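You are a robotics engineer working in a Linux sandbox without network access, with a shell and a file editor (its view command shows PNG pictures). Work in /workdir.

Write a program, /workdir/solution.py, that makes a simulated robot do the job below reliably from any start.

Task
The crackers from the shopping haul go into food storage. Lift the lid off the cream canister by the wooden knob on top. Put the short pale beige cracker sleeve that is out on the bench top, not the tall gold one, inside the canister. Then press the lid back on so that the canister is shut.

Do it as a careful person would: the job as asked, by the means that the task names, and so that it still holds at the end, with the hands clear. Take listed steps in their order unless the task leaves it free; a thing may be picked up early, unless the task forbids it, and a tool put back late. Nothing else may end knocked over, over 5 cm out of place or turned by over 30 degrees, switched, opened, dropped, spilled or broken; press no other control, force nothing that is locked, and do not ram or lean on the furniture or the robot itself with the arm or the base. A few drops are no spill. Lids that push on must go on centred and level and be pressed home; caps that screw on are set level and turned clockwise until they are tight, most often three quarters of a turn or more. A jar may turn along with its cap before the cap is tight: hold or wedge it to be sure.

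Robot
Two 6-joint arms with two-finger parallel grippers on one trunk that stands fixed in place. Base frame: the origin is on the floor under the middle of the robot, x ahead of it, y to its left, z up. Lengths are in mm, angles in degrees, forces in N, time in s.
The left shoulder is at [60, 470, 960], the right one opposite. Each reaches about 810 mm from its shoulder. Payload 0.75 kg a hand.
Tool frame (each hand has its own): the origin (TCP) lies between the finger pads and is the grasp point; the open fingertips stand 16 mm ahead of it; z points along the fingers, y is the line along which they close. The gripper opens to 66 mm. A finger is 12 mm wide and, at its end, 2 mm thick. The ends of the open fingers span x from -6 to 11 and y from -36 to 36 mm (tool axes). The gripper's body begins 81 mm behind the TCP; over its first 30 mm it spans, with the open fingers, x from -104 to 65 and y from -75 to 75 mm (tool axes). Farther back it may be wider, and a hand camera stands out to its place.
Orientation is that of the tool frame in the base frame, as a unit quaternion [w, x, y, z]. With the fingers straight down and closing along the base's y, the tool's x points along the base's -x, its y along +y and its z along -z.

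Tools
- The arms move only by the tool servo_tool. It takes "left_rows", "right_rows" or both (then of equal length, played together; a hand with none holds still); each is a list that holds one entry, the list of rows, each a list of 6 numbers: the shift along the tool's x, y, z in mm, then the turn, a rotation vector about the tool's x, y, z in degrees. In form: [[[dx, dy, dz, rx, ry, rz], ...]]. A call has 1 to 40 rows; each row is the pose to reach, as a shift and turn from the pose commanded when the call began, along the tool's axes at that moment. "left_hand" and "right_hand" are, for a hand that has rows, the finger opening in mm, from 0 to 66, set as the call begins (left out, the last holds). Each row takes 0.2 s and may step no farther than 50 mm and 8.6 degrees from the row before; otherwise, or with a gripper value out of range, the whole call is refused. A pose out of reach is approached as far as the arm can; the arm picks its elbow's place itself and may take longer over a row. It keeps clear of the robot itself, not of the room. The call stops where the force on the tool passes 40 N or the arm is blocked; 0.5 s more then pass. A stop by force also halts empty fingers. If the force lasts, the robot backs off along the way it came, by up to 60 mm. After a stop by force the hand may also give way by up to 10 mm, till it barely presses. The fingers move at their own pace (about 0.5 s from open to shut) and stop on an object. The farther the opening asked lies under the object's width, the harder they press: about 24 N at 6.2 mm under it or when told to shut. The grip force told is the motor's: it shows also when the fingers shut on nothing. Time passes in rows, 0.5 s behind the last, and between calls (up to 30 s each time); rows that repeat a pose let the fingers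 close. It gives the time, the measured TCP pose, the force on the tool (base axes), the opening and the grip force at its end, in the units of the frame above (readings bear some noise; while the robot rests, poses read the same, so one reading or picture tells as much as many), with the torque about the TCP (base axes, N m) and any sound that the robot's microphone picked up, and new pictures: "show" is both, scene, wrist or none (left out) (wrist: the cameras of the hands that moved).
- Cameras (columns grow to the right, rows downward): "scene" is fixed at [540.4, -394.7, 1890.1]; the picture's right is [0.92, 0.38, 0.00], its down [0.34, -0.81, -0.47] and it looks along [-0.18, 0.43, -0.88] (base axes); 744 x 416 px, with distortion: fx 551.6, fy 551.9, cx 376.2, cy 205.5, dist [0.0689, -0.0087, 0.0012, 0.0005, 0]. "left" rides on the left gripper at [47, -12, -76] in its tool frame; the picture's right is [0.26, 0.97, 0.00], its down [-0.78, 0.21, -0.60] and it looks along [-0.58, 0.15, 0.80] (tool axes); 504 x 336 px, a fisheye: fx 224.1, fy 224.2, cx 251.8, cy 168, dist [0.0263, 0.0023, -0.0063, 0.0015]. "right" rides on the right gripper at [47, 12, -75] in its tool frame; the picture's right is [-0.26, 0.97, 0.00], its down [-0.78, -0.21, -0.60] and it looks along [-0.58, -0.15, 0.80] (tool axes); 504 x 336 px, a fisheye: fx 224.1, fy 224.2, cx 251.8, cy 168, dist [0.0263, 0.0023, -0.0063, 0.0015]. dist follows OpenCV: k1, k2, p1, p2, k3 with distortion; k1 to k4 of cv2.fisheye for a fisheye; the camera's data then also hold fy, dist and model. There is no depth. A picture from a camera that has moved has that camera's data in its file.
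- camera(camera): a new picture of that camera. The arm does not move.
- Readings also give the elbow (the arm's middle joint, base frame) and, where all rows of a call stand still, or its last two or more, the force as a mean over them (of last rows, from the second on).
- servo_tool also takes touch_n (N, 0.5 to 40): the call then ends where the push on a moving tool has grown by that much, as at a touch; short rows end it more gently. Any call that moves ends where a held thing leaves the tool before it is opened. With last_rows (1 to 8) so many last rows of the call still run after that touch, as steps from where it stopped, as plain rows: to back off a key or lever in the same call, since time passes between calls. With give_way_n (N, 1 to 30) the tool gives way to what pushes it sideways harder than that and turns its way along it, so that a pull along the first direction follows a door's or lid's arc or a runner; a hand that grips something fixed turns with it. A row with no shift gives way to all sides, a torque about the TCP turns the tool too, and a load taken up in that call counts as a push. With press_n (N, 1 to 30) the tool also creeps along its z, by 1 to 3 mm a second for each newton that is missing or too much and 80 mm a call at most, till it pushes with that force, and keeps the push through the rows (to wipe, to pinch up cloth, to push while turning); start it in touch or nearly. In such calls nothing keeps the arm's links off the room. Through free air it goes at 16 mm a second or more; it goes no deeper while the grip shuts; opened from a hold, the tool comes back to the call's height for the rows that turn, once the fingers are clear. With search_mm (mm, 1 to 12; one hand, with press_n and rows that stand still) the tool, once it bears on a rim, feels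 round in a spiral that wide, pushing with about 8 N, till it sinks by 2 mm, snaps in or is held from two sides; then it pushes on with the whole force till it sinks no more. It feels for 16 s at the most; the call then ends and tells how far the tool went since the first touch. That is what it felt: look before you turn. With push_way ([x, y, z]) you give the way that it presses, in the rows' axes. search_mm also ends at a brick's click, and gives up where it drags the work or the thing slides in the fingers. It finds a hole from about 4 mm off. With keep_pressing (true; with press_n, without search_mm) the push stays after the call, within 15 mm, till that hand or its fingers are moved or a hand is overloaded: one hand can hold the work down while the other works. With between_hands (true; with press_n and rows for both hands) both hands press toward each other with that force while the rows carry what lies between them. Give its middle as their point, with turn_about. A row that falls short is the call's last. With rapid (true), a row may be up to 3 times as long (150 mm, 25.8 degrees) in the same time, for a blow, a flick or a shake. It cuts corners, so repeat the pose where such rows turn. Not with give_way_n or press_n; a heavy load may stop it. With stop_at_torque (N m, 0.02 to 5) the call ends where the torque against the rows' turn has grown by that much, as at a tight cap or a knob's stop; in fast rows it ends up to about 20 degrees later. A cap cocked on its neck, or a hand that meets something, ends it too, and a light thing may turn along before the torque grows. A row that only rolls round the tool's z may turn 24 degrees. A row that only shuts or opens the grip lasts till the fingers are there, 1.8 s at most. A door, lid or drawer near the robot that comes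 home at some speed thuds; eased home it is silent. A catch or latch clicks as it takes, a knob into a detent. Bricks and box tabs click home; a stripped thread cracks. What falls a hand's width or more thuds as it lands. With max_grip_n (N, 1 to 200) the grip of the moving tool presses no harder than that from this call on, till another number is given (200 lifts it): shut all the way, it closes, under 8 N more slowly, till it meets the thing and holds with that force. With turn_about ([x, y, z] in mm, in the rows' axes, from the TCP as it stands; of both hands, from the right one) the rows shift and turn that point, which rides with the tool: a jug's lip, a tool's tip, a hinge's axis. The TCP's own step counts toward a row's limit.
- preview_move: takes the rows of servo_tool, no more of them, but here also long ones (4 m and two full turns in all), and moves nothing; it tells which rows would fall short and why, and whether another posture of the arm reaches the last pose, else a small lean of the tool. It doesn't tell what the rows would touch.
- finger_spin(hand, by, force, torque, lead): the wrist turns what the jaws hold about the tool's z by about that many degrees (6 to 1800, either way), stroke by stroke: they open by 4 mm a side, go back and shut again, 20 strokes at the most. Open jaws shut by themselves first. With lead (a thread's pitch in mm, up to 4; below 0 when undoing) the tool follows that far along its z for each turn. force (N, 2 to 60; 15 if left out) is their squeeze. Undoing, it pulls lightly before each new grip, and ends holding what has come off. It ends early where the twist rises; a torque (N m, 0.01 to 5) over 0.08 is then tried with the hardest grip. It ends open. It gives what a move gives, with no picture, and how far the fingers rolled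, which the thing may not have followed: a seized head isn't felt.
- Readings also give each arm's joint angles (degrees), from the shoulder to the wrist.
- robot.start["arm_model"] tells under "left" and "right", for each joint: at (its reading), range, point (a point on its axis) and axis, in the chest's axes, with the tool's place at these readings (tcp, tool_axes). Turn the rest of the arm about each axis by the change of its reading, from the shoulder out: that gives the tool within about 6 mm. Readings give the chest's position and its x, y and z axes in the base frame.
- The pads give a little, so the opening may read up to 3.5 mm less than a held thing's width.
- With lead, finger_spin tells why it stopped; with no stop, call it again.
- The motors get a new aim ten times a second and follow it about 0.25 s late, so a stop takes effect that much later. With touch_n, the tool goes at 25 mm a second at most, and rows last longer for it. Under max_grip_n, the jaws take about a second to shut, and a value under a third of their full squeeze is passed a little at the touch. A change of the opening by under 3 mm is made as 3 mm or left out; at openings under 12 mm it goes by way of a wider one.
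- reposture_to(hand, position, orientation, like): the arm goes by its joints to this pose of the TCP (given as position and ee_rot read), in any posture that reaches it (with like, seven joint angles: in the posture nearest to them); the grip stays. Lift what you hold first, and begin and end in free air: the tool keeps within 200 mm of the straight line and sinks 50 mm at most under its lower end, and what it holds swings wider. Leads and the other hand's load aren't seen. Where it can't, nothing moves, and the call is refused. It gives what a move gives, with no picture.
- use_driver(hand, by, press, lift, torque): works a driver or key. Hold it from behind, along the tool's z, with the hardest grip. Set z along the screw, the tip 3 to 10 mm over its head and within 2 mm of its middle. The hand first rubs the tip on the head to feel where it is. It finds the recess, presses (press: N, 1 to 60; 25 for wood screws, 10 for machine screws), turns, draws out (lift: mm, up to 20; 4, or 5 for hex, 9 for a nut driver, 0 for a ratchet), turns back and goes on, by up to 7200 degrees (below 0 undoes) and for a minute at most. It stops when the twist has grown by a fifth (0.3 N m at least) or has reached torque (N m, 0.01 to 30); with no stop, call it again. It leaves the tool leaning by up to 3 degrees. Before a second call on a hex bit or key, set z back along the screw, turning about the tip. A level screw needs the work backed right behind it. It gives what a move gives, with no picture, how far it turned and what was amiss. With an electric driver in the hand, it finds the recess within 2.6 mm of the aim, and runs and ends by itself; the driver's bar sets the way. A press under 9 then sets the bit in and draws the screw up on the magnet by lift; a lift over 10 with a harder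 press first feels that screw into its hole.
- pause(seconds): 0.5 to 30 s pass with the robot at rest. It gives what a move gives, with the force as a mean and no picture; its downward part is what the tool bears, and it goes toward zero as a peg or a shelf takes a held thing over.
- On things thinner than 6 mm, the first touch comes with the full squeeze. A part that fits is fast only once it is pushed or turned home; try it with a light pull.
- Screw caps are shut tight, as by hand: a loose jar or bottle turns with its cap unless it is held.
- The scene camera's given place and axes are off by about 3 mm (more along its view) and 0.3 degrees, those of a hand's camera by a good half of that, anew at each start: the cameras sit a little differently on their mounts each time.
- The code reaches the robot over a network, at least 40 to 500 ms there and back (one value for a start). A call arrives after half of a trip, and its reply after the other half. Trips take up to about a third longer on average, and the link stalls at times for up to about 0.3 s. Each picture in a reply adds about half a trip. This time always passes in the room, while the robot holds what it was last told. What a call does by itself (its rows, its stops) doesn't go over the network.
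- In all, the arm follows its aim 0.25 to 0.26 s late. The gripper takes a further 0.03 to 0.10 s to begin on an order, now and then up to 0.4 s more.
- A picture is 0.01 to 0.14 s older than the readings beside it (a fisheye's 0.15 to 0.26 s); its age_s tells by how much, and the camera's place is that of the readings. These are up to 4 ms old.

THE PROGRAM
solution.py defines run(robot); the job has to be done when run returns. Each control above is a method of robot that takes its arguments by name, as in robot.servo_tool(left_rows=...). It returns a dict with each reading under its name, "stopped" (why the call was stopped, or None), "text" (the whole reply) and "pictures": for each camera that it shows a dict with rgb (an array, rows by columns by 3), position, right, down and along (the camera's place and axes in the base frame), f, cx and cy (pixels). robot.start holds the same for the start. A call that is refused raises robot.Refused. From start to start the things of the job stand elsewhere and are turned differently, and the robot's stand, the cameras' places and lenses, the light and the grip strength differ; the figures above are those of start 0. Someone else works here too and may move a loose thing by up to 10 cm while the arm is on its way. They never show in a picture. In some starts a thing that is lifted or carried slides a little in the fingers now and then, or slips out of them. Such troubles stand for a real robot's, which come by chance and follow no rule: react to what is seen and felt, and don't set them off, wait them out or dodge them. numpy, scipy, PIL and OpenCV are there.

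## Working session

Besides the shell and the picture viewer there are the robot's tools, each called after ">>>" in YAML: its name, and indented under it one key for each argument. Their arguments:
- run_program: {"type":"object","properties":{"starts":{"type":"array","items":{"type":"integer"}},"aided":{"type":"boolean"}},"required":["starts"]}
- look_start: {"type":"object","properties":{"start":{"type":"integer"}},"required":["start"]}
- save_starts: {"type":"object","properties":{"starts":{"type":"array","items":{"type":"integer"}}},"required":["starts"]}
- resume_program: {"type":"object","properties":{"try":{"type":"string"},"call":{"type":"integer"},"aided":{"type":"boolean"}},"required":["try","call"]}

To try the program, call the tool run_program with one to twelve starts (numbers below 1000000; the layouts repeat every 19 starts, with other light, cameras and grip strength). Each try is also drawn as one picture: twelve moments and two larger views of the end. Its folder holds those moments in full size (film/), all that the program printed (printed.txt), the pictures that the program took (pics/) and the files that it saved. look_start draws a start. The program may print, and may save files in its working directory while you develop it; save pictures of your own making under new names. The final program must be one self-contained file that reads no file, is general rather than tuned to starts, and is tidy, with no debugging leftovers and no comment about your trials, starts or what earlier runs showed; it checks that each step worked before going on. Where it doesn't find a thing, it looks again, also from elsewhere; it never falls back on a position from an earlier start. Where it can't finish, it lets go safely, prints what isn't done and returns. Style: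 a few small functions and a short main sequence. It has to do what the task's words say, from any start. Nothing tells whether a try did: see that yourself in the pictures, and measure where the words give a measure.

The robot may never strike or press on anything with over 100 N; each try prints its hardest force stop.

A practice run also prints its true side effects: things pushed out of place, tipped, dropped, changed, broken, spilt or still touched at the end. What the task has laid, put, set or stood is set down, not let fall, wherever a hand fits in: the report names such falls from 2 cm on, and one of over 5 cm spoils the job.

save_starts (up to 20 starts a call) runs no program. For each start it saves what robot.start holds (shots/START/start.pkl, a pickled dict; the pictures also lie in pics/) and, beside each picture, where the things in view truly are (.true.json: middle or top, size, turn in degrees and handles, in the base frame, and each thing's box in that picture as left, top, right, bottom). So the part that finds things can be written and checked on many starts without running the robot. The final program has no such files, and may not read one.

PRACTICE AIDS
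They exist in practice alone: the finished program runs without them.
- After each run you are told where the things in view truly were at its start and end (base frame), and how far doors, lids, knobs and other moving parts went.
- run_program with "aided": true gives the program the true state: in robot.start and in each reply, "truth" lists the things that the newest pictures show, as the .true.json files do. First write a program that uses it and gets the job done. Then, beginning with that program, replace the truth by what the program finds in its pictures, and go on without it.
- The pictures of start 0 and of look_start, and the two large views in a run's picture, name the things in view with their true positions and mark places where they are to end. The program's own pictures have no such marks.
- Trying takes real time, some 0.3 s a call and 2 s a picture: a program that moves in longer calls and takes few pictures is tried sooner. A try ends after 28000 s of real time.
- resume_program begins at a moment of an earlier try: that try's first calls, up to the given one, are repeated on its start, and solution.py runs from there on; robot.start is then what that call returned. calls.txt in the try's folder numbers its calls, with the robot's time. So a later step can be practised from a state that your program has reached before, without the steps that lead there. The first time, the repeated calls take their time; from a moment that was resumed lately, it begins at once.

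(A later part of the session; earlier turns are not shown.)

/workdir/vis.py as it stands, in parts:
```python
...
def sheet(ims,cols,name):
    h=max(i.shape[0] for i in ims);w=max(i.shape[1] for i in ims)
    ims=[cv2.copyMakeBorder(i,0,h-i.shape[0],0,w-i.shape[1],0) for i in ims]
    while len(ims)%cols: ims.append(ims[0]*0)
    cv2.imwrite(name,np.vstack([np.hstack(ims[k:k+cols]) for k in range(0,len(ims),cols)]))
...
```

>>> run_program:
  starts: [0,3,6]
  aided: true

```text
start 0: the program crashed; ended at 131 s after 69 calls; force stops 0; side effects: sleeve chicken is still touched; canister is still touched; picture: runs/007_start0/film.png
truly, at the start (base frame, mm): canister middle [501.0, -45.0, 927.0], turned -90.0 degrees; chicken cracker sleeve middle [481.0, 155.0, 920.0], turned -90.0 degrees; lid middle [501.0, -45.0, 1003.0], turned -90.0 degrees; butter cracker sleeve middle [491.0, 325.0, 959.0], turned -90.0 degrees
truly, at the end (base frame, mm): canister middle [499.0, -43.0, 930.0], turned -90.0 degrees; chicken cracker sleeve middle [444.0, 60.0, 920.0], turned -118.0 degrees; butter cracker sleeve middle [491.0, 325.0, 959.0], turned -90.0 degrees; ink pad lid middle [683.0, 175.0, 876.0], turned to -0.0 degrees (shut 0.0, open 180.0); ink pad middle [684.0, 175.0, 865.0], turned -90.0 degrees; lid middle [507.0, -214.0, 882.0], turned -89.0 degrees; stock card middle [725.0, 40.0, 860.0], turned -93.0 degrees; coin middle [670.0, 290.0, 861.0], turned 60.0 degrees; coin middle [705.0, 265.0, 861.0], turned 110.0 degrees; bench scale tare button middle [664.0, -205.0, 879.0], slid to -0.0 (shut 0.0, open 2.0); bench scale middle [750.0, -150.0, 869.0], turned -90.0 degrees; coin middle [740.0, 290.0, 861.0], turned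 160.0 degrees; rubber stamp middle [835.0, 40.0, 899.0], turned -90.0 degrees; clip middle [712.0, -265.0, 928.0], turned to 0.0 degrees (shut 0.0, open 100.0); cash key middle [845.0, 254.0, 915.0], slid to -0.0 (shut 0.0, open 3.0)
truly, parts that move: bench scale tare button slides from 0 (shut) to 2 (open) mm: -0 at the start, -0 to -0 on the way, -0 at the end; clip turns from 0 (shut) to 100 (open) degrees: 0 at the start, 0 to 0 on the way, 0 at the end; ink pad lid turns from 0 (shut) to 180 (open) degrees: -0 at the start, -0 to -0 on the way, -0 at the end; print key slides from 0 (shut) to 3 (open) mm: -0 at the start, -0 to -0 on the way, -0 at the end; right bench cupboard door turns from 0 (shut) to 108 (open) degrees: 0 at the start, 0 to 0 on the way, 0 at the end; cash key slides from 0 (shut) to 3 (open) mm: -0 at the start, -0 to -0 on the way, -0 at the end; total key slides from 0 (shut) to 3 (open) mm: -0 at the start, -0 to -0 on the way, -0 at the end; no sale key slides from 0 (shut) to 3 (open) mm: -0 at the start, -0 to -0 on the way, -0 at the end
wn left pos [445.7  69.  959.4] w 43.4 q [  49.   24.   80.  -12.   50. -151.] F 13 [] | lid ([507.0, -214.0, 882.0], -89.0, 0) can ([501.0, -46.0, 927.0], -90.0, 0) slv ([445.0, 59.0, 920.0], -119.0, 0)
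53 let go left pos [ 444.8   69.5 1018.6] w 66.0 q [  50.   22.   72.  -11.   60. -153.] F 10 [] | lid ([507.0, -214.0, 882.0], -89.0, 0) can ([501.0, -46.0, 927.0], -90.0, 0) slv ([445.0, 59.0, 920.0], -119.0, 0)
57 lookout right pos [ 403.7  -19.7 1128.9] w 66.0 q [ 49.  14.  69.  12.  54. 162.] F 19 ['pop'] | lid ([507.0, -214.0, 882.0], -89.0, 0) can ([501.0, -46.0, 927.0], -90.0, 0) slv ([445.0, 59.0, 920.0], -119.0, 0)
   58 seen short sleeve [437.3  75.2 866.5] [  4.5  -3.8 149.4] 0.97 0.96
   61 seen short sleeve [446.8  53.7 870.3] [  0.9   0.2 149.1] 0.68 1.0
61 up 45 right pos [ 448.7   58.4 1018.3] w 66.0 q [ 51.  34.  60.  13.  41. 167.] F 28 ['pop'] | lid ([507.0, -214.0, 882.0], -89.0, 0) can ([501.0, -46.0, 927.0], -90.0, 0) slv ([445.0, 59.0, 920.0], -119.0, 0)
   66 seen short sleeve [454.3  52.2 865.9] [ -2.5  -0.4 148.7] 0.88 1.0
66 up 0 right pos [447.3  61.5 988.3] w 65.8 q [ 51.  34.  66.  16.  34. 161.] F 34 ['pop'] | lid ([507.0, -214.0, 882.0], -89.0, 0) can ([501.0, -43.0, 929.0], -90.0, 2) slv ([445.0, 59.0, 920.0], -119.0, 0)
68 grip right pos [450.3  59.3 988.7] w 48.6 q [ 51.  34.  66.  16.  34. 161.] F 35 ['pop'] | lid ([507.0, -214.0, 882.0], -89.0, 0) can ([499.0, -43.0, 930.0], -90.0, 3) slv ([444.0, 60.0, 920.0], -118.0, 0)
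Traceback (most recent call last):
  File "/workdir/exp2.py", line 54, in run
    Rr.line(Rr.pos+UP*20,step=5);Rr.view();say(robot,Rr,'lift')
    ~~~~~~~^^^^^^^^^^^^^^^^^^^^^
  File "/workdir/mov.py", line 112, in line
    self.follow(path[1:], **options)
    ~~~~~~~~~~~^^^^^^^^^^^^^^^^^^^^^
  File "/workdir/mov.py", line 95, in follow
    self.read(self.robot.servo_tool(**options))
              ~~~~~~~~~~~~~~~~~~~~~^^^^^^^^^^^
  File "/workdir/spy.py", line 6, in f
    o=getattr(s.r,n)(**k);o['call']=n;o['args']=k;s.log.append(o);return o
Refused: row 1 steps farther than a row can; nothing moved

start 3: the program crashed; ended at 155 s after 95 calls; force stops 0; side effects: canister is still touched; picture: runs/007_start3/film.png
truly, at the start (base frame, mm): canister middle [551.0, -95.0, 927.0], turned -90.0 degrees; chicken cracker sleeve middle [531.0, 105.0, 920.0], turned -90.0 degrees; lid middle [551.0, -95.0, 1003.0], turned -90.0 degrees; butter cracker sleeve middle [541.0, 275.0, 959.0], turned -90.0 degrees
truly, at the end (base frame, mm): canister middle [551.0, -96.0, 927.0], turned -88.0 degrees; chicken cracker sleeve middle [558.0, -79.0, 924.0], turned -121.0 degrees; lid middle [549.0, -260.0, 882.0], turned -89.0 degrees; bench scale tare button middle [714.0, -255.0, 879.0], slid to -0.0 (shut 0.0, open 2.0); stock card middle [775.0, -10.0, 860.0], turned -93.0 degrees; bench scale middle [800.0, -200.0, 869.0], turned -90.0 degrees; ink pad lid middle [733.0, 125.0, 876.0], turned to -0.0 degrees (shut 0.0, open 180.0); ink pad middle [734.0, 125.0, 865.0], turned -90.0 degrees; clip middle [762.0, -315.0, 928.0], turned to 0.0 degrees (shut 0.0, open 100.0); rubber stamp middle [885.0, -10.0, 899.0], turned -90.0 degrees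; butter cracker sleeve middle [541.0, 275.0, 959.0], turned -90.0 degrees; coin middle [755.0, 215.0, 861.0], turned 110.0 degrees; coin middle [720.0, 240.0, 861.0], turned 60.0 degrees; coin middle [790.0, 240.0, 861.0], turned 160.0 degrees; large food tub lid middle [770.0, -460.0, 936.0], turned -87.0 degrees; large food tub middle [770.0, -460.0, 899.0], turned -87.0 degrees
truly, parts that move: bench scale tare button slides from 0 (shut) to 2 (open) mm: -0 at the start, -0 to -0 on the way, -0 at the end; clip turns from 0 (shut) to 100 (open) degrees: 0 at the start, 0 to 0 on the way, 0 at the end; ink pad lid turns from 0 (shut) to 180 (open) degrees: -0 at the start, -0 to -0 on the way, -0 at the end; right bench cupboard door turns from 0 (shut) to 108 (open) degrees: 0 at the start, 0 to 0 on the way, 0 at the end; cash key slides from 0 (shut) to 3 (open) mm: -0 at the start, -0 to -0 on the way, -0 at the end; total key slides from 0 (shut) to 3 (open) mm: -0 at the start, -0 to -0 on the way, -0 at the end; no sale key slides from 0 (shut) to 3 (open) mm: -0 at the start, -0 to -0 on the way, -0 at the end; clear key slides from 0 (shut) to 3 (open) mm: -0 at the start, -0 to -0 on the way, -0 at the end
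s [ 551.4  -86.3 1117.7] w 48.2 q [ 33.  29.  48.  19.  61. 153.] F 32 ['pop'] | lid ([549.0, -260.0, 882.0], -89.0, 0) can ([550.0, -94.0, 927.0], -89.0, 0) slv ([554.0, -84.0, 1072.0], -123.0, 2)
80 z 200 right pos [ 550.7  -83.4 1058.9] w 48.2 q [ 33.  28.  62.  22.  50. 148.] F 28 ['pop'] | lid ([549.0, -260.0, 882.0], -89.0, 0) can ([550.0, -94.0, 927.0], -89.0, 0) slv ([554.0, -81.0, 1013.0], -123.0, 3)
83 z 150 right pos [ 550.1  -86.  1010.6] w 48.2 q [ 33.  28.  70.  26.  42. 142.] F 6 ['pop'] | lid ([549.0, -260.0, 882.0], -89.0, 0) can ([550.0, -94.0, 927.0], -89.0, 0) slv ([553.0, -83.0, 965.0], -123.0, 3)
86 z 135 right pos [551.5 -87.  994.9] w 48.2 q [ 33.  29.  73.  27.  39. 141.] F 6 ['pop'] | lid ([549.0, -260.0, 882.0], -89.0, 0) can ([550.0, -94.0, 927.0], -89.0, 0) slv ([555.0, -84.0, 950.0], -123.0, 2)
89 z 129 right pos [552.4 -86.6 992. ] w 48.2 q [ 33.  29.  73.  27.  38. 141.] F 12 ['pop'] | lid ([549.0, -260.0, 882.0], -89.0, 0) can ([550.0, -95.0, 928.0], -89.0, 0) slv ([556.0, -84.0, 947.0], -123.0, 2)
92 z 124 right pos [553.2 -85.5 991.4] w 48.2 q [ 33.  29.  74.  28.  37. 138.] F 16 ['pop'] | lid ([549.0, -260.0, 882.0], -89.0, 0) can ([551.0, -95.0, 928.0], -89.0, 0) slv ([558.0, -82.0, 946.0], -123.0, 2)
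94 let go right pos [553.3 -84.7 993.6] w 57.4 q [ 33.  29.  74.  29.  37. 138.] F 6 ['pop'] | lid ([549.0, -260.0, 882.0], -89.0, 0) can ([551.0, -96.0, 927.0], -88.0, 0) slv ([558.0, -79.0, 924.0], -121.0, 0)
Traceback (most recent call last):
  File "/workdir/exp2.py", line 62, in run
    Rr.line(Rr.pos+UP*45,step=6);Rr.fingers(OPEN);Rr.view();say(robot,Rr,'up')
    ~~~~~~~^^^^^^^^^^^^^^^^^^^^^
  File "/workdir/mov.py", line 112, in line
    self.follow(path[1:], **options)
    ~~~~~~~~~~~^^^^^^^^^^^^^^^^^^^^^
  File "/workdir/mov.py", line 95, in follow
    self.read(self.robot.servo_tool(**options))
              ~~~~~~~~~~~~~~~~~~~~~^^^^^^^^^^^
  File "/workdir/spy.py", line 6, in f
    o=getattr(s.r,n)(**k);o['call']=n;o['args']=k;s.log.append(o);return o
Refused: row 1 steps farther than a row can; nothing moved

start 6: the program ran to its end; ended at 184 s after 111 calls; force stops 0; side effects: none; picture: runs/007_start6/film.png
truly, at the start (base frame, mm): canister middle [401.0, -145.0, 927.0], turned -90.0 degrees; chicken cracker sleeve middle [381.0, 55.0, 920.0], turned -90.0 degrees; lid middle [401.0, -145.0, 1003.0], turned -90.0 degrees; butter cracker sleeve middle [391.0, 225.0, 959.0], turned -90.0 degrees; flap middle [578.0, 657.0, 1072.0], turned to -0.0 degrees (shut 0.0, open 170.0); butter cracker box middle [578.0, 657.0, 966.0], turned 84.0 degrees; flap middle [668.0, 627.0, 1050.0], turned to -0.0 degrees (shut 0.0, open 170.0); bench scale tare button middle [564.0, -305.0, 879.0], slid to -0.0 (shut 0.0, open 2.0); cash drawer middle [417.0, 420.0, 749.0], slid to 0.0 (shut 0.0, open 270.0); clip middle [612.0, -365.0, 928.0], turned to 0.0 degrees (shut 0.0, open 100.0)
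truly, at the end (base frame, mm): canister middle [404.0, -146.0, 927.0], turned -87.0 degrees; chicken cracker sleeve middle [411.0, -129.0, 924.0], turned -115.0 degrees; butter cracker sleeve middle [391.0, 225.0, 959.0], turned -90.0 degrees; lid middle [405.0, -310.0, 882.0], turned -89.0 degrees; large food tub lid middle [620.0, -510.0, 936.0], turned -87.0 degrees; butter cracker box middle [578.0, 657.0, 966.0], turned 84.0 degrees; clip middle [612.0, -365.0, 928.0], turned to 0.0 degrees (shut 0.0, open 100.0); bench scale tare button middle [564.0, -305.0, 879.0], slid to -0.0 (shut 0.0, open 2.0); large food tub middle [620.0, -510.0, 899.0], turned -87.0 degrees; cash drawer middle [417.0, 420.0, 749.0], slid to 0.0 (shut 0.0, open 270.0); clip middle [628.0, -655.0, 928.0], turned to 0.0 degrees (shut 0.0, open 100.0)
truly, parts that move: flap turns from 0 (shut) to 170 (open) degrees: -0 at the start, -0 to -0 on the way, -0 at the end; flap turns from 0 (shut) to 170 (open) degrees: -0 at the start, -0 to -0 on the way, -0 at the end; bench scale tare button slides from 0 (shut) to 2 (open) mm: -0 at the start, -0 to -0 on the way, -0 at the end; cash drawer slides from 0 (shut) to 270 (open) mm: 0 at the start, 0 to 0 on the way, 0 at the end; clip turns from 0 (shut) to 100 (open) degrees: 0 at the start, 0 to 0 on the way, 0 at the end; clip turns from 0 (shut) to 100 (open) degrees: 0 at the start, 0 to 0 on the way, 0 at the end; clip turns from 0 (shut) to 100 (open) degrees: 0 at the start, 0 to 0 on the way, 0 at the end; ink pad lid turns from 0 (shut) to 180 (open) degrees: -0 at the start, -0 to -0 on the way, -0 at the end
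 ['pop'] | lid ([405.0, -310.0, 882.0], -89.0, 0) can ([404.0, -149.0, 927.0], -89.0, 0) slv ([407.0, -135.0, 1058.0], -116.0, 5)
78 z 200 right pos [ 404.1 -134.2 1056.2] w 48.1 q [ 38.  -0. 101.  25.  41. 142.] F 2 ['pop'] | lid ([405.0, -310.0, 882.0], -89.0, 0) can ([403.0, -145.0, 927.0], -88.0, 0) slv ([407.0, -136.0, 997.0], -116.0, 5)
81 z 150 right pos [ 404.7 -134.  1010.5] w 48.1 q [ 37.   2. 108.  31.  33. 134.] F 8 ['pop'] | lid ([405.0, -310.0, 882.0], -89.0, 0) can ([403.0, -145.0, 927.0], -88.0, 0) slv ([408.0, -135.0, 951.0], -116.0, 5)
84 z 135 right pos [ 404.8 -133.1  994.8] w 48.1 q [ 37.   3. 110.  34.  31. 130.] F 7 ['pop'] | lid ([405.0, -310.0, 882.0], -89.0, 0) can ([403.0, -145.0, 927.0], -88.0, 0) slv ([408.0, -133.0, 936.0], -116.0, 5)
87 z 129 right pos [ 403.9 -133.3  988.2] w 48.1 q [ 38.   4. 111.  36.  30. 129.] F 8 ['pop'] | lid ([405.0, -310.0, 882.0], -89.0, 0) can ([403.0, -145.0, 927.0], -88.0, 0) slv ([407.0, -133.0, 929.0], -115.0, 5)
90 z 124 right pos [ 404.8 -132.6  987.7] w 47.9 q [ 38.   4. 111.  37.  29. 128.] F 11 ['pop'] | lid ([405.0, -310.0, 882.0], -89.0, 0) can ([404.0, -145.0, 927.0], -88.0, 0) slv ([409.0, -132.0, 929.0], -115.0, 6)
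92 let go right pos [ 404.7 -132.   990. ] w 57.5 q [ 38.   4. 111.  37.  29. 127.] F 2 ['pop'] | lid ([405.0, -310.0, 882.0], -89.0, 0) can ([404.0, -146.0, 927.0], -87.0, 0) slv ([411.0, -129.0, 924.0], -115.0, 0)
95 up right pos [ 404.4 -131.8 1039.8] w 66.0 q [ 37.   0. 105.  30.  36. 136.] F 8 ['pop'] | lid ([405.0, -310.0, 882.0], -89.0, 0) can ([404.0, -146.0, 927.0], -87.0, 0) slv ([411.0, -129.0, 924.0], -115.0, 0)
   99 seen canister [ 406.2 -141.5  858.3] [ 0.2 -0.2  6.5] 0.62 0.6
99 measure right pos [ 400.5 -140.3 1059.9] w 66.0 q [ 39.   3.  92.  16.  56. 150.] F 6 ['pop'] | lid ([405.0, -310.0, 882.0], -89.0, 0) can ([404.0, -146.0, 927.0], -87.0, 0) slv ([411.0, -129.0, 924.0], -115.0, 0)
   104 seen canister [ 409.  -144.1  857.1] [-1.   0.  -1.3] 0.64 0.52
104 measure right pos [ 378.8 -184.1 1080.1] w 66.0 q [ 35.  -6.  99.  17.  58. 146.] F 12 ['pop'] | lid ([405.0, -310.0, 882.0], -89.0, 0) can ([404.0, -146.0, 927.0], -87.0, 0) slv ([411.0, -129.0, 924.0], -115.0, 0)
   109 seen canister [ 414.9 -142.5  857.6] [ 0.7 -1.2 -0.4] 0.71 0.57
109 measure right pos [ 356.7 -230.5 1131.2] w 66.0 q [ 30. -14.  97.  18.  69. 144.] F 10 ['pop'] | lid ([405.0, -310.0, 882.0], -89.0, 0) can ([404.0, -146.0, 927.0], -87.0, 0) slv ([411.0, -129.0, 924.0], -115.0, 0)
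```

```bash
cd /workdir; for s in 0 3 6; do echo == $s; cut -c1-210 runs/007_start$s/printed.txt | grep -v -e '^  File' -e '~~' | sed -e "s/\['pop'\]//" -e 's/\.0,/,/g' -e 's/\.0\]/]/g'| head -36; done
```

```text
== 0
7 lookout right pos [ 455.5 -135.1 1137.6] w 66.0 q [ 35.  13.  65.  16.  73. 150.] F 20 [] | lid ([501, -45, 1003], -90, 0) can ([501, -45, 927], -90, 0) slv ([481, 155, 920], -90, 0)
   8 seen lid [501.9 -34.6 992.7] [4.7 0.2 1.6] 0.76 0.97
   12 seen lid [499.7 -48.3 991.3] [-0.2  1.7  2.1] 0.99 0.89
12 up 45 right pos [ 502.7  -45.8 1072.5] w 66.0 q [ 38.  31.  50.  19.  66. 152.] F 25 [] | lid ([501, -45, 1003], -90, 0) can ([501, -45, 927], -90, 0) slv ([481, 155, 920], -90, 0)
   17 seen lid [504.1 -48.9 991.8] [-0.4 -0.3  0.2] 0.99 0.76
17 up 0 right pos [ 501.2  -48.6 1032.6] w 66.0 q [ 38.  31.  57.  21.  62. 150.] F 8 [] | lid ([501, -45, 1003], -90, 0) can ([501, -45, 927], -90, 0) slv ([481, 155, 920], -90, 0)
19 grip right pos [ 501.3  -48.3 1037.1] w 19.9 q [ 38.  31.  57.  21.  62. 150.] F 17  | lid ([501, -45, 1005], -90, 0) can ([501, -45, 927], -90, 0) slv ([481, 155, 920], -90, 0
21 lift right pos [ 500.7  -49.6 1076.8] w 20.1 q [ 38.  32.  47.  19.  69. 153.] F 29  | lid ([502, -46, 1045], -91, 0) can ([501, -46, 927], -90, 0) slv ([481, 155, 920], -90, 0
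   23 seen canister [ 499.5 -106.1  867.5] [-0.5  1.1 -1. ] 0.46 0.6
23 off right pos [ 460.  -129.6 1075.3] w 20.1 q [ 33.  13.  77.  24.  61. 143.] F 22  | lid ([460, -127, 1044], -90, 0) can ([501, -46, 927], -90, 0) slv ([481, 155, 920], -90, 0
26 over spot right pos [ 502.2 -219.9  924. ] w 20.1 q [ 19.  20.  97.  40.  46. 111.] F 6  | lid ([497, -214, 893], -88, 2) can ([501, -46, 927], -90, 0) slv ([481, 155, 920], -90.
28 down right pos [ 505.8 -218.5  912.5] w 20.1 q [ 19.  21.  98.  42.  43. 109.] F 12  | lid ([501, -212, 882], -88, 0) can ([501, -46, 927], -90, 0) slv ([481, 155, 920], -90, 0
31 let go right pos [ 506.2 -218.6  972.7] w 66.0 q [ 19.  17.  93.  36.  51. 118.] F 10  | lid ([507, -214, 882], -89, 0) can ([501, -46, 927], -90, 0) slv ([481, 155, 920], -90,
35 lookout left pos [ 381.2  158.1 1139.3] w 66.0 q [  55.    5.   74.  -25.   82. -125.] F 20 [] | lid ([507, -214, 882], -89, 0) can ([501, -46, 927], -90, 0) slv ([481, 155, 920], -90.0
   36 seen short sleeve [464.5 158.1 846.4] [-1.7  3.5  1.9] 1.0 1.0
   40 seen short sleeve [480.9 166.8 858.1] [ 0.8 -0.2  2.8] 0.85 1.0
40 up 45 left pos [482.5 166.5 998.1] w 66.0 q [  42.   19.   81.  -20.   61. -129.] F 5 [] | lid ([507, -214, 882], -89, 0) can ([501, -46, 927], -90, 0) slv ([481, 155, 920], -90, 0)
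   42 seen short sleeve [481.2 167.7 857.9] [ 0.4 -0.6  3.4] 0.89 0.93
42 up 0 left pos [479.5 164.3 958.4] w 66.0 q [  43.   21.   85.  -23.   56. -124.] F 8 [] | lid ([507, -214, 882], -89, 0) can ([501, -46, 927], -90, 0) slv ([481, 155, 920], -90, 0)
44 grip left pos [480.  163.9 958. ] w 43.4 q [  43.   21.   85.  -23.   56. -125.] F 7 [] | lid ([507, -214, 882], -89, 0) can ([501, -46, 927], -90, 0) slv ([481, 155, 920], -90, 0)
46 lift left pos [480.6 164.  977.5] w 43.4 q [  43.   20.   83.  -22.   59. -126.] F 11 [] | lid ([507, -214, 882], -89, 0) can ([501, -46, 927], -90, 0) slv ([482, 155, 940], -90, 0)
48 over left pos [446.2  71.3 974.1] w 43.4 q [  49.   23.   78.  -11.   53. -152.] F 21 [] | lid ([507, -214, 882], -89, 0) can ([501, -46, 927], -90, 0) slv ([446, 62, 935], -118, 0)
50 down left pos [445.7  69.  959.4] w 43.4 q [  49.   24.   80.  -12.   50. -151.] F 13 [] | lid ([507, -214, 882], -89, 0) can ([501, -46, 927], -90, 0) slv ([445, 59, 920], -119, 0)
53 let go left pos [ 444.8   69.5 1018.6] w 66.0 q [  50.   22.   72.  -11.   60. -153.] F 10 [] | lid ([507, -214, 882], -89, 0) can ([501, -46, 927], -90, 0) slv ([445, 59, 920], -119,
57 lookout right pos [ 403.7  -19.7 1128.9] w 66.0 q [ 49.  14.  69.  12.  54. 162.] F 19  | lid ([507, -214, 882], -89, 0) can ([501, -46, 927], -90, 0) slv ([445, 59, 920], -119.0
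   58 seen short sleeve [437.3  75.2 866.5] [  4.5  -3.8 149.4] 0.97 0.96
   61 seen short sleeve [446.8  53.7 870.3] [  0.9   0.2 149.1] 0.68 1.0
61 up 45 right pos [ 448.7   58.4 1018.3] w 66.0 q [ 51.  34.  60.  13.  41. 167.] F 28  | lid ([507, -214, 882], -89, 0) can ([501, -46, 927], -90, 0) slv ([445, 59, 920], -119, 
   66 seen short sleeve [454.3  52.2 865.9] [ -2.5  -0.4 148.7] 0.88 1.0
66 up 0 right pos [447.3  61.5 988.3] w 65.8 q [ 51.  34.  66.  16.  34. 161.] F 34  | lid ([507, -214, 882], -89, 0) can ([501, -43, 929], -90, 2) slv ([445, 59, 920], -119, 0)
68 grip right pos [450.3  59.3 988.7] w 48.6 q [ 51.  34.  66.  16.  34. 161.] F 35  | lid ([507, -214, 882], -89, 0) can ([499, -43, 930], -90, 3) slv ([444, 60, 920], -118, 0)
Traceback (most recent call last):
== 3
6 lookout right pos [ 498.  -181.7 1143.2] w 66.0 q [ 27.  14.  62.  17.  73. 150.] F 24 [] | lid ([551, -95, 1003], -90, 0) can ([551, -95, 927], -90, 0) slv ([531, 105, 920], -90, 0)
   7 seen lid [554.7 -86.7 969.4] [ 1.9 -0.9 -1. ] 0.85 1.0
   12 seen lid [548.5 -95.7 979.8] [-1.8 -1.2 -3. ] 1.0 0.84
12 up 45 right pos [ 550.7  -91.8 1052.1] w 66.0 q [ 33.  34.  49.  15.  66. 153.] F 12 [] | lid ([551, -95, 1003], -90, 0) can ([551, -95, 927], -90, 0) slv ([531, 105, 920], -90, 0)
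   17 seen lid [546.7 -93.4 980. ] [-0.2 -0.3  2.2] 1.0 0.82
17 up 0 right pos [ 547.5  -92.7 1022.1] w 66.0 q [ 34.  32.  57.  13.  59. 153.] F 24 [] | lid ([551, -95, 1003], -90, 0) can ([551, -95, 927], -90, 0) slv ([531, 105, 920], -90, 0)
19 grip right pos [ 547.8  -91.7 1024.1] w 18.5 q [ 34.  32.  57.  14.  59. 152.] F 8 [] | lid ([550, -94, 1003], -90, 0) can ([550, -94, 927], -90, 0) slv ([531, 105, 920], -90, 0)
21 lift right pos [ 546.5  -93.1 1060.9] w 18.5 q [ 34.  33.  49.  13.  66. 155.] F 29  | lid ([549, -95, 1040], -90, 0) can ([550, -94, 927], -90, 0) slv ([531, 105, 920], -90, 0
   23 seen canister [ 493.6 -163.8  856.8] [-5.7  9.  -3.2] 0.34 0.68
23 off right pos [ 497.6 -168.7 1059.3] w 18.5 q [ 29.  13.  79.  17.  57. 146.] F 22  | lid ([499, -170, 1038], -90, 1) can ([550, -94, 927], -90, 0) slv ([531, 105, 920], -90, 0
26 over spot right pos [ 545.9 -261.9  915. ] w 18.5 q [ 15.  23.  94.  34.  42. 116.] F 7  | lid ([548, -261, 895], -90, 2) can ([550, -94, 927], -90, 0) slv ([531, 105, 920], -90.
28 down right pos [ 547.3 -260.7  901.8] w 18.5 q [ 15.  24.  95.  36.  39. 113.] F 9  | lid ([549, -260, 883], -90, 1) can ([550, -94, 927], -90, 0) slv ([531, 105, 920], -90, 0)
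31 let go right pos [ 547.1 -260.7  960.3] w 66.0 q [ 15.  19.  90.  31.  48. 121.] F 9  | lid ([549, -260, 882], -89, 0) can ([550, -94, 927], -90, 0) slv ([531, 105, 920], -90, 
35 lookout left pos [ 432.5  106.  1135.6] w 66.0 q [  53.   22.   51.  -24.   88. -130.] F 30 [] | lid ([549, -260, 882], -89, 0) can ([550, -94, 927], -90, 0) slv ([531, 105, 920], -90.0
   36 seen short sleeve [540.4  99.4 862.4] [-1.2 -1.8  2.4] 1.0 1.0
   38 seen short sleeve [530.6 100.3 862. ] [ 0.7 -0.5  1.8] 0.92 1.0
38 up 45 left pos [ 531.1  104.4 1005.5] w 66.0 q [  45.   34.   56.  -24.   68. -128.] F 27 [] | lid ([549, -260, 882], -89, 0) can ([550, -94, 927], -90, 0) slv ([531, 105, 920], -90, 
   42 seen short sleeve [528.8  99.7 861.7] [1.  0.2 1.7] 0.79 0.82
42 up 0 left pos [529.8  97.9 962.7] w 66.0 q [  46.   36.   61.  -26.   62. -124.] F 9 [] | lid ([549, -260, 882], -89, 0) can ([550, -94, 927], -90, 0) slv ([531, 105, 920], -90, 0)
44 grip left pos [529.4  97.2 963.9] w 43.2 q [  46.   36.   61.  -26.   62. -124.] F 9 [] | lid ([549, -260, 882], -89, 0) can ([550, -94, 927], -90, 0) slv ([531, 103, 921], -90, 0)
46 lift left pos [529.9  97.9 980.1] w 43.2 q [  46.   35.   59.  -26.   65. -126.] F 11 [] | lid ([549, -260, 882], -89, 0) can ([550, -94, 927], -90, 0) slv ([531, 104, 937], -90, 1)
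48 over left pos [496.8  20.2 983.1] w 43.2 q [  49.   37.   55.  -12.   58. -161.] F 26 [] | lid ([549, -260, 882], -89, 0) can ([550, -94, 927], -90, 0) slv ([499, 26, 941], -125, 2)
50 down left pos [496.9  19.6 962.5] w 43.2 q [  49.   37.   59.  -13.   54. -159.] F 17 [] | lid ([549, -260, 882], -89, 0) can ([550, -94, 927], -90, 0) slv ([500, 26, 921], -125, 2)
53 let go left pos [ 494.8   17.9 1021.2] w 66.0 q [  49.   37.   48.  -11.   65. -162.] F 32 [] | lid ([549, -260, 882], -89, 0) can ([550, -94, 927], -90, 0) slv ([501, 27, 920], -125,
57 lookout right pos [ 443.5  -65.1 1131.7] w 66.0 q [ 43.  13.  70.  11.  54. 163.] F 20  | lid ([549, -260, 882], -89, 0) can ([550, -94, 927], -90, 0) slv ([501, 27, 920], -125.0
   58 seen short sleeve [507.1  33.1 855.3] [ -3.1  -0.6 146.6] 0.95 0.98
   60 seen short sleeve [494.   30.5 856. ] [  0.7  -0.5 146.7] 0.77 1.0
60 up 45 right pos [ 495.7   34.8 1009.3] w 66.0 q [ 48.  36.  56.   7.  42. 167.] F 26  | lid ([549, -260, 882], -89, 0) can ([550, -94, 927], -90, 0) slv ([501, 27, 920], -125, 
   65 seen short sleeve [488.2  35.  859.2] [  1.8  -0.4 151.3] 0.88 0.88
65 up 0 right pos [493.6  29.1 966.7] w 66.0 q [ 47.  36.  65.  11.  34. 163.] F 27  | lid ([549, -260, 882], -89, 0) can ([550, -94, 927], -90, 0) slv ([497, 31, 920], -120, 0)
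67 grip right pos [494.8  27.9 967.2] w 48.2 q [ 47.  36.  65.  10.  34. 164.] F 18  | lid ([549, -260, 882], -89, 0) can ([550, -94, 927], -89, 0) slv ([501, 28, 921], -123, 0)
69 lift right pos [495.1  25.6 985.4] w 48.2 q [ 47.  35.  63.   9.  37. 165.] F 9  | lid ([549, -260, 882], -89, 0) can ([550, -94, 927], -89, 0) slv ([501, 26, 939], -124, 0)
71 high right pos [ 480.1   -2.1 1120.4] w 48.2 q [ 46.  28.  49.   7.  57. 167.] F 10  | lid ([549, -260, 882], -89, 0) can ([550, -94, 927], -89, 0) slv ([486, -2, 1074], -123, 
   73 seen canister [553.9 -99.3 852.8] [-2.6 -1.6 -0.3] 0.26 0.69
73 look right pos [ 502.8 -161.5 1117.1] w 48.2 q [ 28.  10.  78.  24.  53. 143.] F 18  | lid ([549, -260, 882], -89, 0) can ([550, -94, 927], -89, 0) slv ([506, -159, 1071], -123.0
77 over right pos [ 551.4  -86.3 1117.7] w 48.2 q [ 33.  29.  48.  19.  61. 153.] F 32  | lid ([549, -260, 882], -89, 0) can ([550, -94, 927], -89, 0) slv ([554, -84, 1072], -123,
== 6
6 lookout right pos [ 355.7 -236.2 1137.4] w 66.0 q [ 29. -15.  98.  20.  69. 143.] F 14 [] | lid ([401, -145, 1003], -90, 0) can ([401, -145, 927], -90, 0) slv ([381, 55, 920], -90, 0)
   7 seen lid [ 412.  -138.   970.3] [ 1.7 -0.6 -0. ] 0.84 1.0
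   10 seen lid [ 402.5 -142.9  979.4] [-1.7 -0.9  0.3] 1.0 0.81
10 up 45 right pos [ 408.9 -143.2 1051.8] w 66.0 q [ 37.   3.  94.  19.  53. 145.] F 4 [] | lid ([401, -145, 1003], -90, 0) can ([401, -145, 927], -90, 0) slv ([381, 55, 920], -90, 0)
   15 seen lid [ 401.4 -141.   980.6] [-0.1 -0.5 -0.2] 0.99 0.75
15 up 0 right pos [ 399.7 -139.3 1019.8] w 66.0 q [ 39.   4. 100.  17.  46. 146.] F 10 [] | lid ([401, -145, 1003], -90, 0) can ([401, -145, 927], -90, 0) slv ([381, 55, 920], -90, 0)
17 grip right pos [ 400.3 -139.4 1022.7] w 17.9 q [ 39.   3. 100.  18.  46. 146.] F 7 [] | lid ([402, -146, 1003], -89, 0) can ([402, -146, 927], -89, 0) slv ([381, 55, 920], -90, 0)
19 lift right pos [ 401.2 -140.3 1068.4] w 17.9 q [ 39.   2.  93.  16.  53. 149.] F 11  | lid ([403, -147, 1048], -89, 1) can ([402, -146, 927], -89, 0) slv ([381, 55, 920], -90, 
   21 seen canister [ 382.4 -203.4  864.7] [1.3 0.5 0.8] 0.34 0.62
21 off right pos [ 363.6 -221.  1069.5] w 17.9 q [ 31. -13. 110.  21.  54. 139.] F 17  | lid ([365, -226, 1050], -89, 2) can ([402, -146, 927], -89, 0) slv ([381, 55, 920], -90, 0
24 over spot right pos [ 399.5 -310.1  914.1] w 17.9 q [ 12.  -1. 129.  46.  38.  93.] F 7  | lid ([403, -310, 897], -89, 3) can ([402, -146, 927], -89, 0) slv ([381, 55, 920], -90.
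26 down right pos [ 401.7 -309.4  898.4] w 17.9 q [ 12.   1. 130.  50.  35.  89.] F 10  | lid ([405, -310, 882], -89, 0) can ([402, -146, 927], -89, 0) slv ([381, 55, 920], -90, 0
29 let go right pos [ 401.7 -309.4  960.1] w 66.0 q [ 11.  -6. 124.  40.  45. 102.] F 12  | lid ([405, -310, 882], -89, 0) can ([402, -146, 927], -89, 0) slv ([381, 55, 920], -90,
33 lookout left pos [ 281.3   54.4 1134.7] w 66.0 q [  74.   16.   59.  -29.   95. -111.] F 7 [] | lid ([405, -310, 882], -89, 0) can ([402, -146, 927], -89, 0) slv ([381, 55, 920], -90,
   34 seen short sleeve [375.4  49.8 850.5] [-0.6  1.3 -0.1] 0.99 1.0
   37 seen short sleeve [380.7  55.  856.3] [ 0.5 -0.1  0.6] 0.87 1.0
37 up 45 left pos [382.3  52.3 998.5] w 66.0 q [  62.   24.   73.  -27.   70. -112.] F 6 [] | lid ([405, -310, 882], -89, 0) can ([402, -146, 927], -89, 0) slv ([381, 55, 920], -90, 0)
   42 seen short sleeve [381.3  55.1 855.6] [ 0.5 -0.3  0.5] 0.88 0.94
42 up 0 left pos [380.6  52.  957.1] w 66.0 q [  62.   26.   78.  -28.   64. -108.] F 18 [] | lid ([405, -310, 882], -89, 0) can ([402, -146, 927], -89, 0) slv ([381, 55, 920], -90, 0)
44 grip left pos [380.9  51.9 957.2] w 43.4 q [  62.   26.   78.  -28.   64. -108.] F 7 [] | lid ([405, -310, 882], -89, 0) can ([402, -146, 927], -89, 0) slv ([381, 53, 920], -90, 1)
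46 lift left pos [380.6  51.9 971.4] w 43.4 q [  62.   25.   76.  -27.   67. -110.] F 9 [] | lid ([405, -310, 882], -89, 0) can ([402, -146, 927], -89, 0) slv ([380, 53, 934], -91, 1)
48 over left pos [344.8 -27.5 971.7] w 43.4 q [  67.   30.   68.  -21.   61. -133.] F 11 [] | lid ([405, -310, 882], -89, 0) can ([402, -146, 927], -89, 0) slv ([345, -25, 934], -117, 2)
50 down left pos [346.4 -30.8 958.3] w 43.4 q [  67.   31.   69.  -22.   59. -132.] F 9 [] | lid ([405, -310, 882], -89, 0) can ([402, -146, 927], -89, 0) slv ([347, -29, 921], -117, 2)
53 let go left pos [ 347.2  -32.1 1022. ] w 66.0 q [  67.   30.   59.  -20.   69. -136.] F 7 [] | lid ([405, -310, 882], -89, 0) can ([402, -146, 927], -89, 0) slv ([347, -28, 920], -117.0
57 lookout right pos [ 304.1 -121.7 1132.9] w 66.0 q [ 51. -13. 101.  10.  49. 165.] F 10  | lid ([405, -310, 882], -89, 0) can ([402, -146, 927], -89, 0) slv ([347, -28, 920], -117
   58 seen short sleeve [357.3 -16.8 859.2] [ -2.3  -1.4 151.6] 0.98 0.94
   60 seen short sleeve [341.8 -20.5 861. ] [  0.7  -0.1 152.5] 0.81 1.0
60 up 45 right pos [ 347.9  -19.5 1011.2] w 66.0 q [ 56.   9.  99.   6.  26. 170.] F 14  | lid ([405, -310, 882], -89, 0) can ([402, -146, 927], -89, 0) slv ([347, -28, 920], -117.0
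   65 seen short sleeve [341.2 -24.1 860. ] [  1.    2.2 151.9] 0.91 0.92
65 up 0 right pos [342.3 -20.9 970.1] w 66.0 q [ 56.  12. 104.  12.  19. 164.] F 6  | lid ([405, -310, 882], -89, 0) can ([404, -148, 927], -89, 0) slv ([347, -28, 920], -117, 0)
67 grip right pos [343.1 -21.4 969.7] w 48.1 q [ 56.  12. 104.  11.  19. 165.] F 7  | lid ([405, -310, 882], -89, 0) can ([404, -149, 927], -89, 0) slv ([348, -28, 920], -118, 0)
69 lift right pos [343.2 -21.5 993.6] w 48.1 q [ 56.  10. 102.   9.  23. 167.] F 9  | lid ([405, -310, 882], -89, 0) can ([404, -149, 927], -89, 0) slv ([349, -28, 944], -118, 0)
71 high right pos [ 329.6  -47.3 1119.6] w 48.1 q [ 56.  -0.  90.   6.  44. 171.] F 10  | lid ([405, -310, 882], -89, 0) can ([404, -149, 927], -89, 0) slv ([336, -51, 1058], -116.0
   73 seen canister [ 396.1 -201.2  863.8] [ 0.5 -1.   0.1] 0.32 0.65
73 look right pos [ 365.7 -215.4 1119.1] w 48.1 q [ 28. -17. 108.  30.  52. 135.] F 17  | lid ([405, -310, 882], -89, 0) can ([404, -149, 927], -89, 0) slv ([369, -214, 1060], -116.
75 over right pos [ 404.5 -132.8 1117.8] w 48.1 q [ 38.  -1.  91.  22.  51. 147.] F 18  | lid ([405, -310, 882], -89, 0) can ([404, -149, 927], -89, 0) slv ([407, -135, 1058], -116.
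```

```bash
cd /workdir; cat > pics.py <<'EOF'
import sys,pickle,cv2
from vis import sheet
L=pickle.load(open(sys.argv[1]+'/log.pkl','rb'));ims=[]
idx=[int(x) for x in sys.argv[3:]] or range(len(L))
for i in idx:
    for c,p in (L[i].get('pictures') or {}).items():
        im=p['rgb'][:,:,::-1].copy()
        if c=='scene': im=cv2.resize(im,(504,282))
        cv2.putText(im,f'{i} {c}',(5,20),0,.6,(0,0,255),2);ims.append(im)
sheet(ims,int(sys.argv[2]),'view/a.png')
EOF
python - <<'EOF'
import pickle
L=pickle.load(open('/workdir/runs/007_start6/log.pkl','rb'))
print([(i,list(l['pictures'])) for i,l in enumerate(L) if l.get('pictures')])
EOF
```

```text
[(0, ['scene', 'right', 'left']), (3, ['scene']), (4, ['left']), (5, ['right']), (7, ['right']), (10, ['right']), (15, ['right']), (17, ['right']), (19, ['right']), (21, ['right']), (24, ['right']), (26, ['right']), (29, ['right']), (32, ['scene']), (34, ['left']), (37, ['left']), (42, ['left']), (44, ['left']), (46, ['left']), (48, ['left']), (50, ['left']), (53, ['left']), (56, ['scene']), (58, ['right']), (60, ['right']), (65, ['right']), (67, ['right']), (69, ['right']), (71, ['right']), (73, ['right']), (75, ['right']), (77, ['right']), (78, ['scene']), (80, ['right']), (81, ['scene']), (83, ['right']), (84, ['scene']), (86, ['right']), (87, ['scene']), (89, ['right']), (90, ['scene']), (92, ['right']), (95, ['right']), (99, ['right']), (104, ['right']), (109, ['right']), (111, ['scene'])]
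```

```bash
cd /workdir; python pics.py runs/007_start6 4 4 5 7 21 34 37 42 58 60 65 71 73 75 89 99 109
```

```text
(no output)
```

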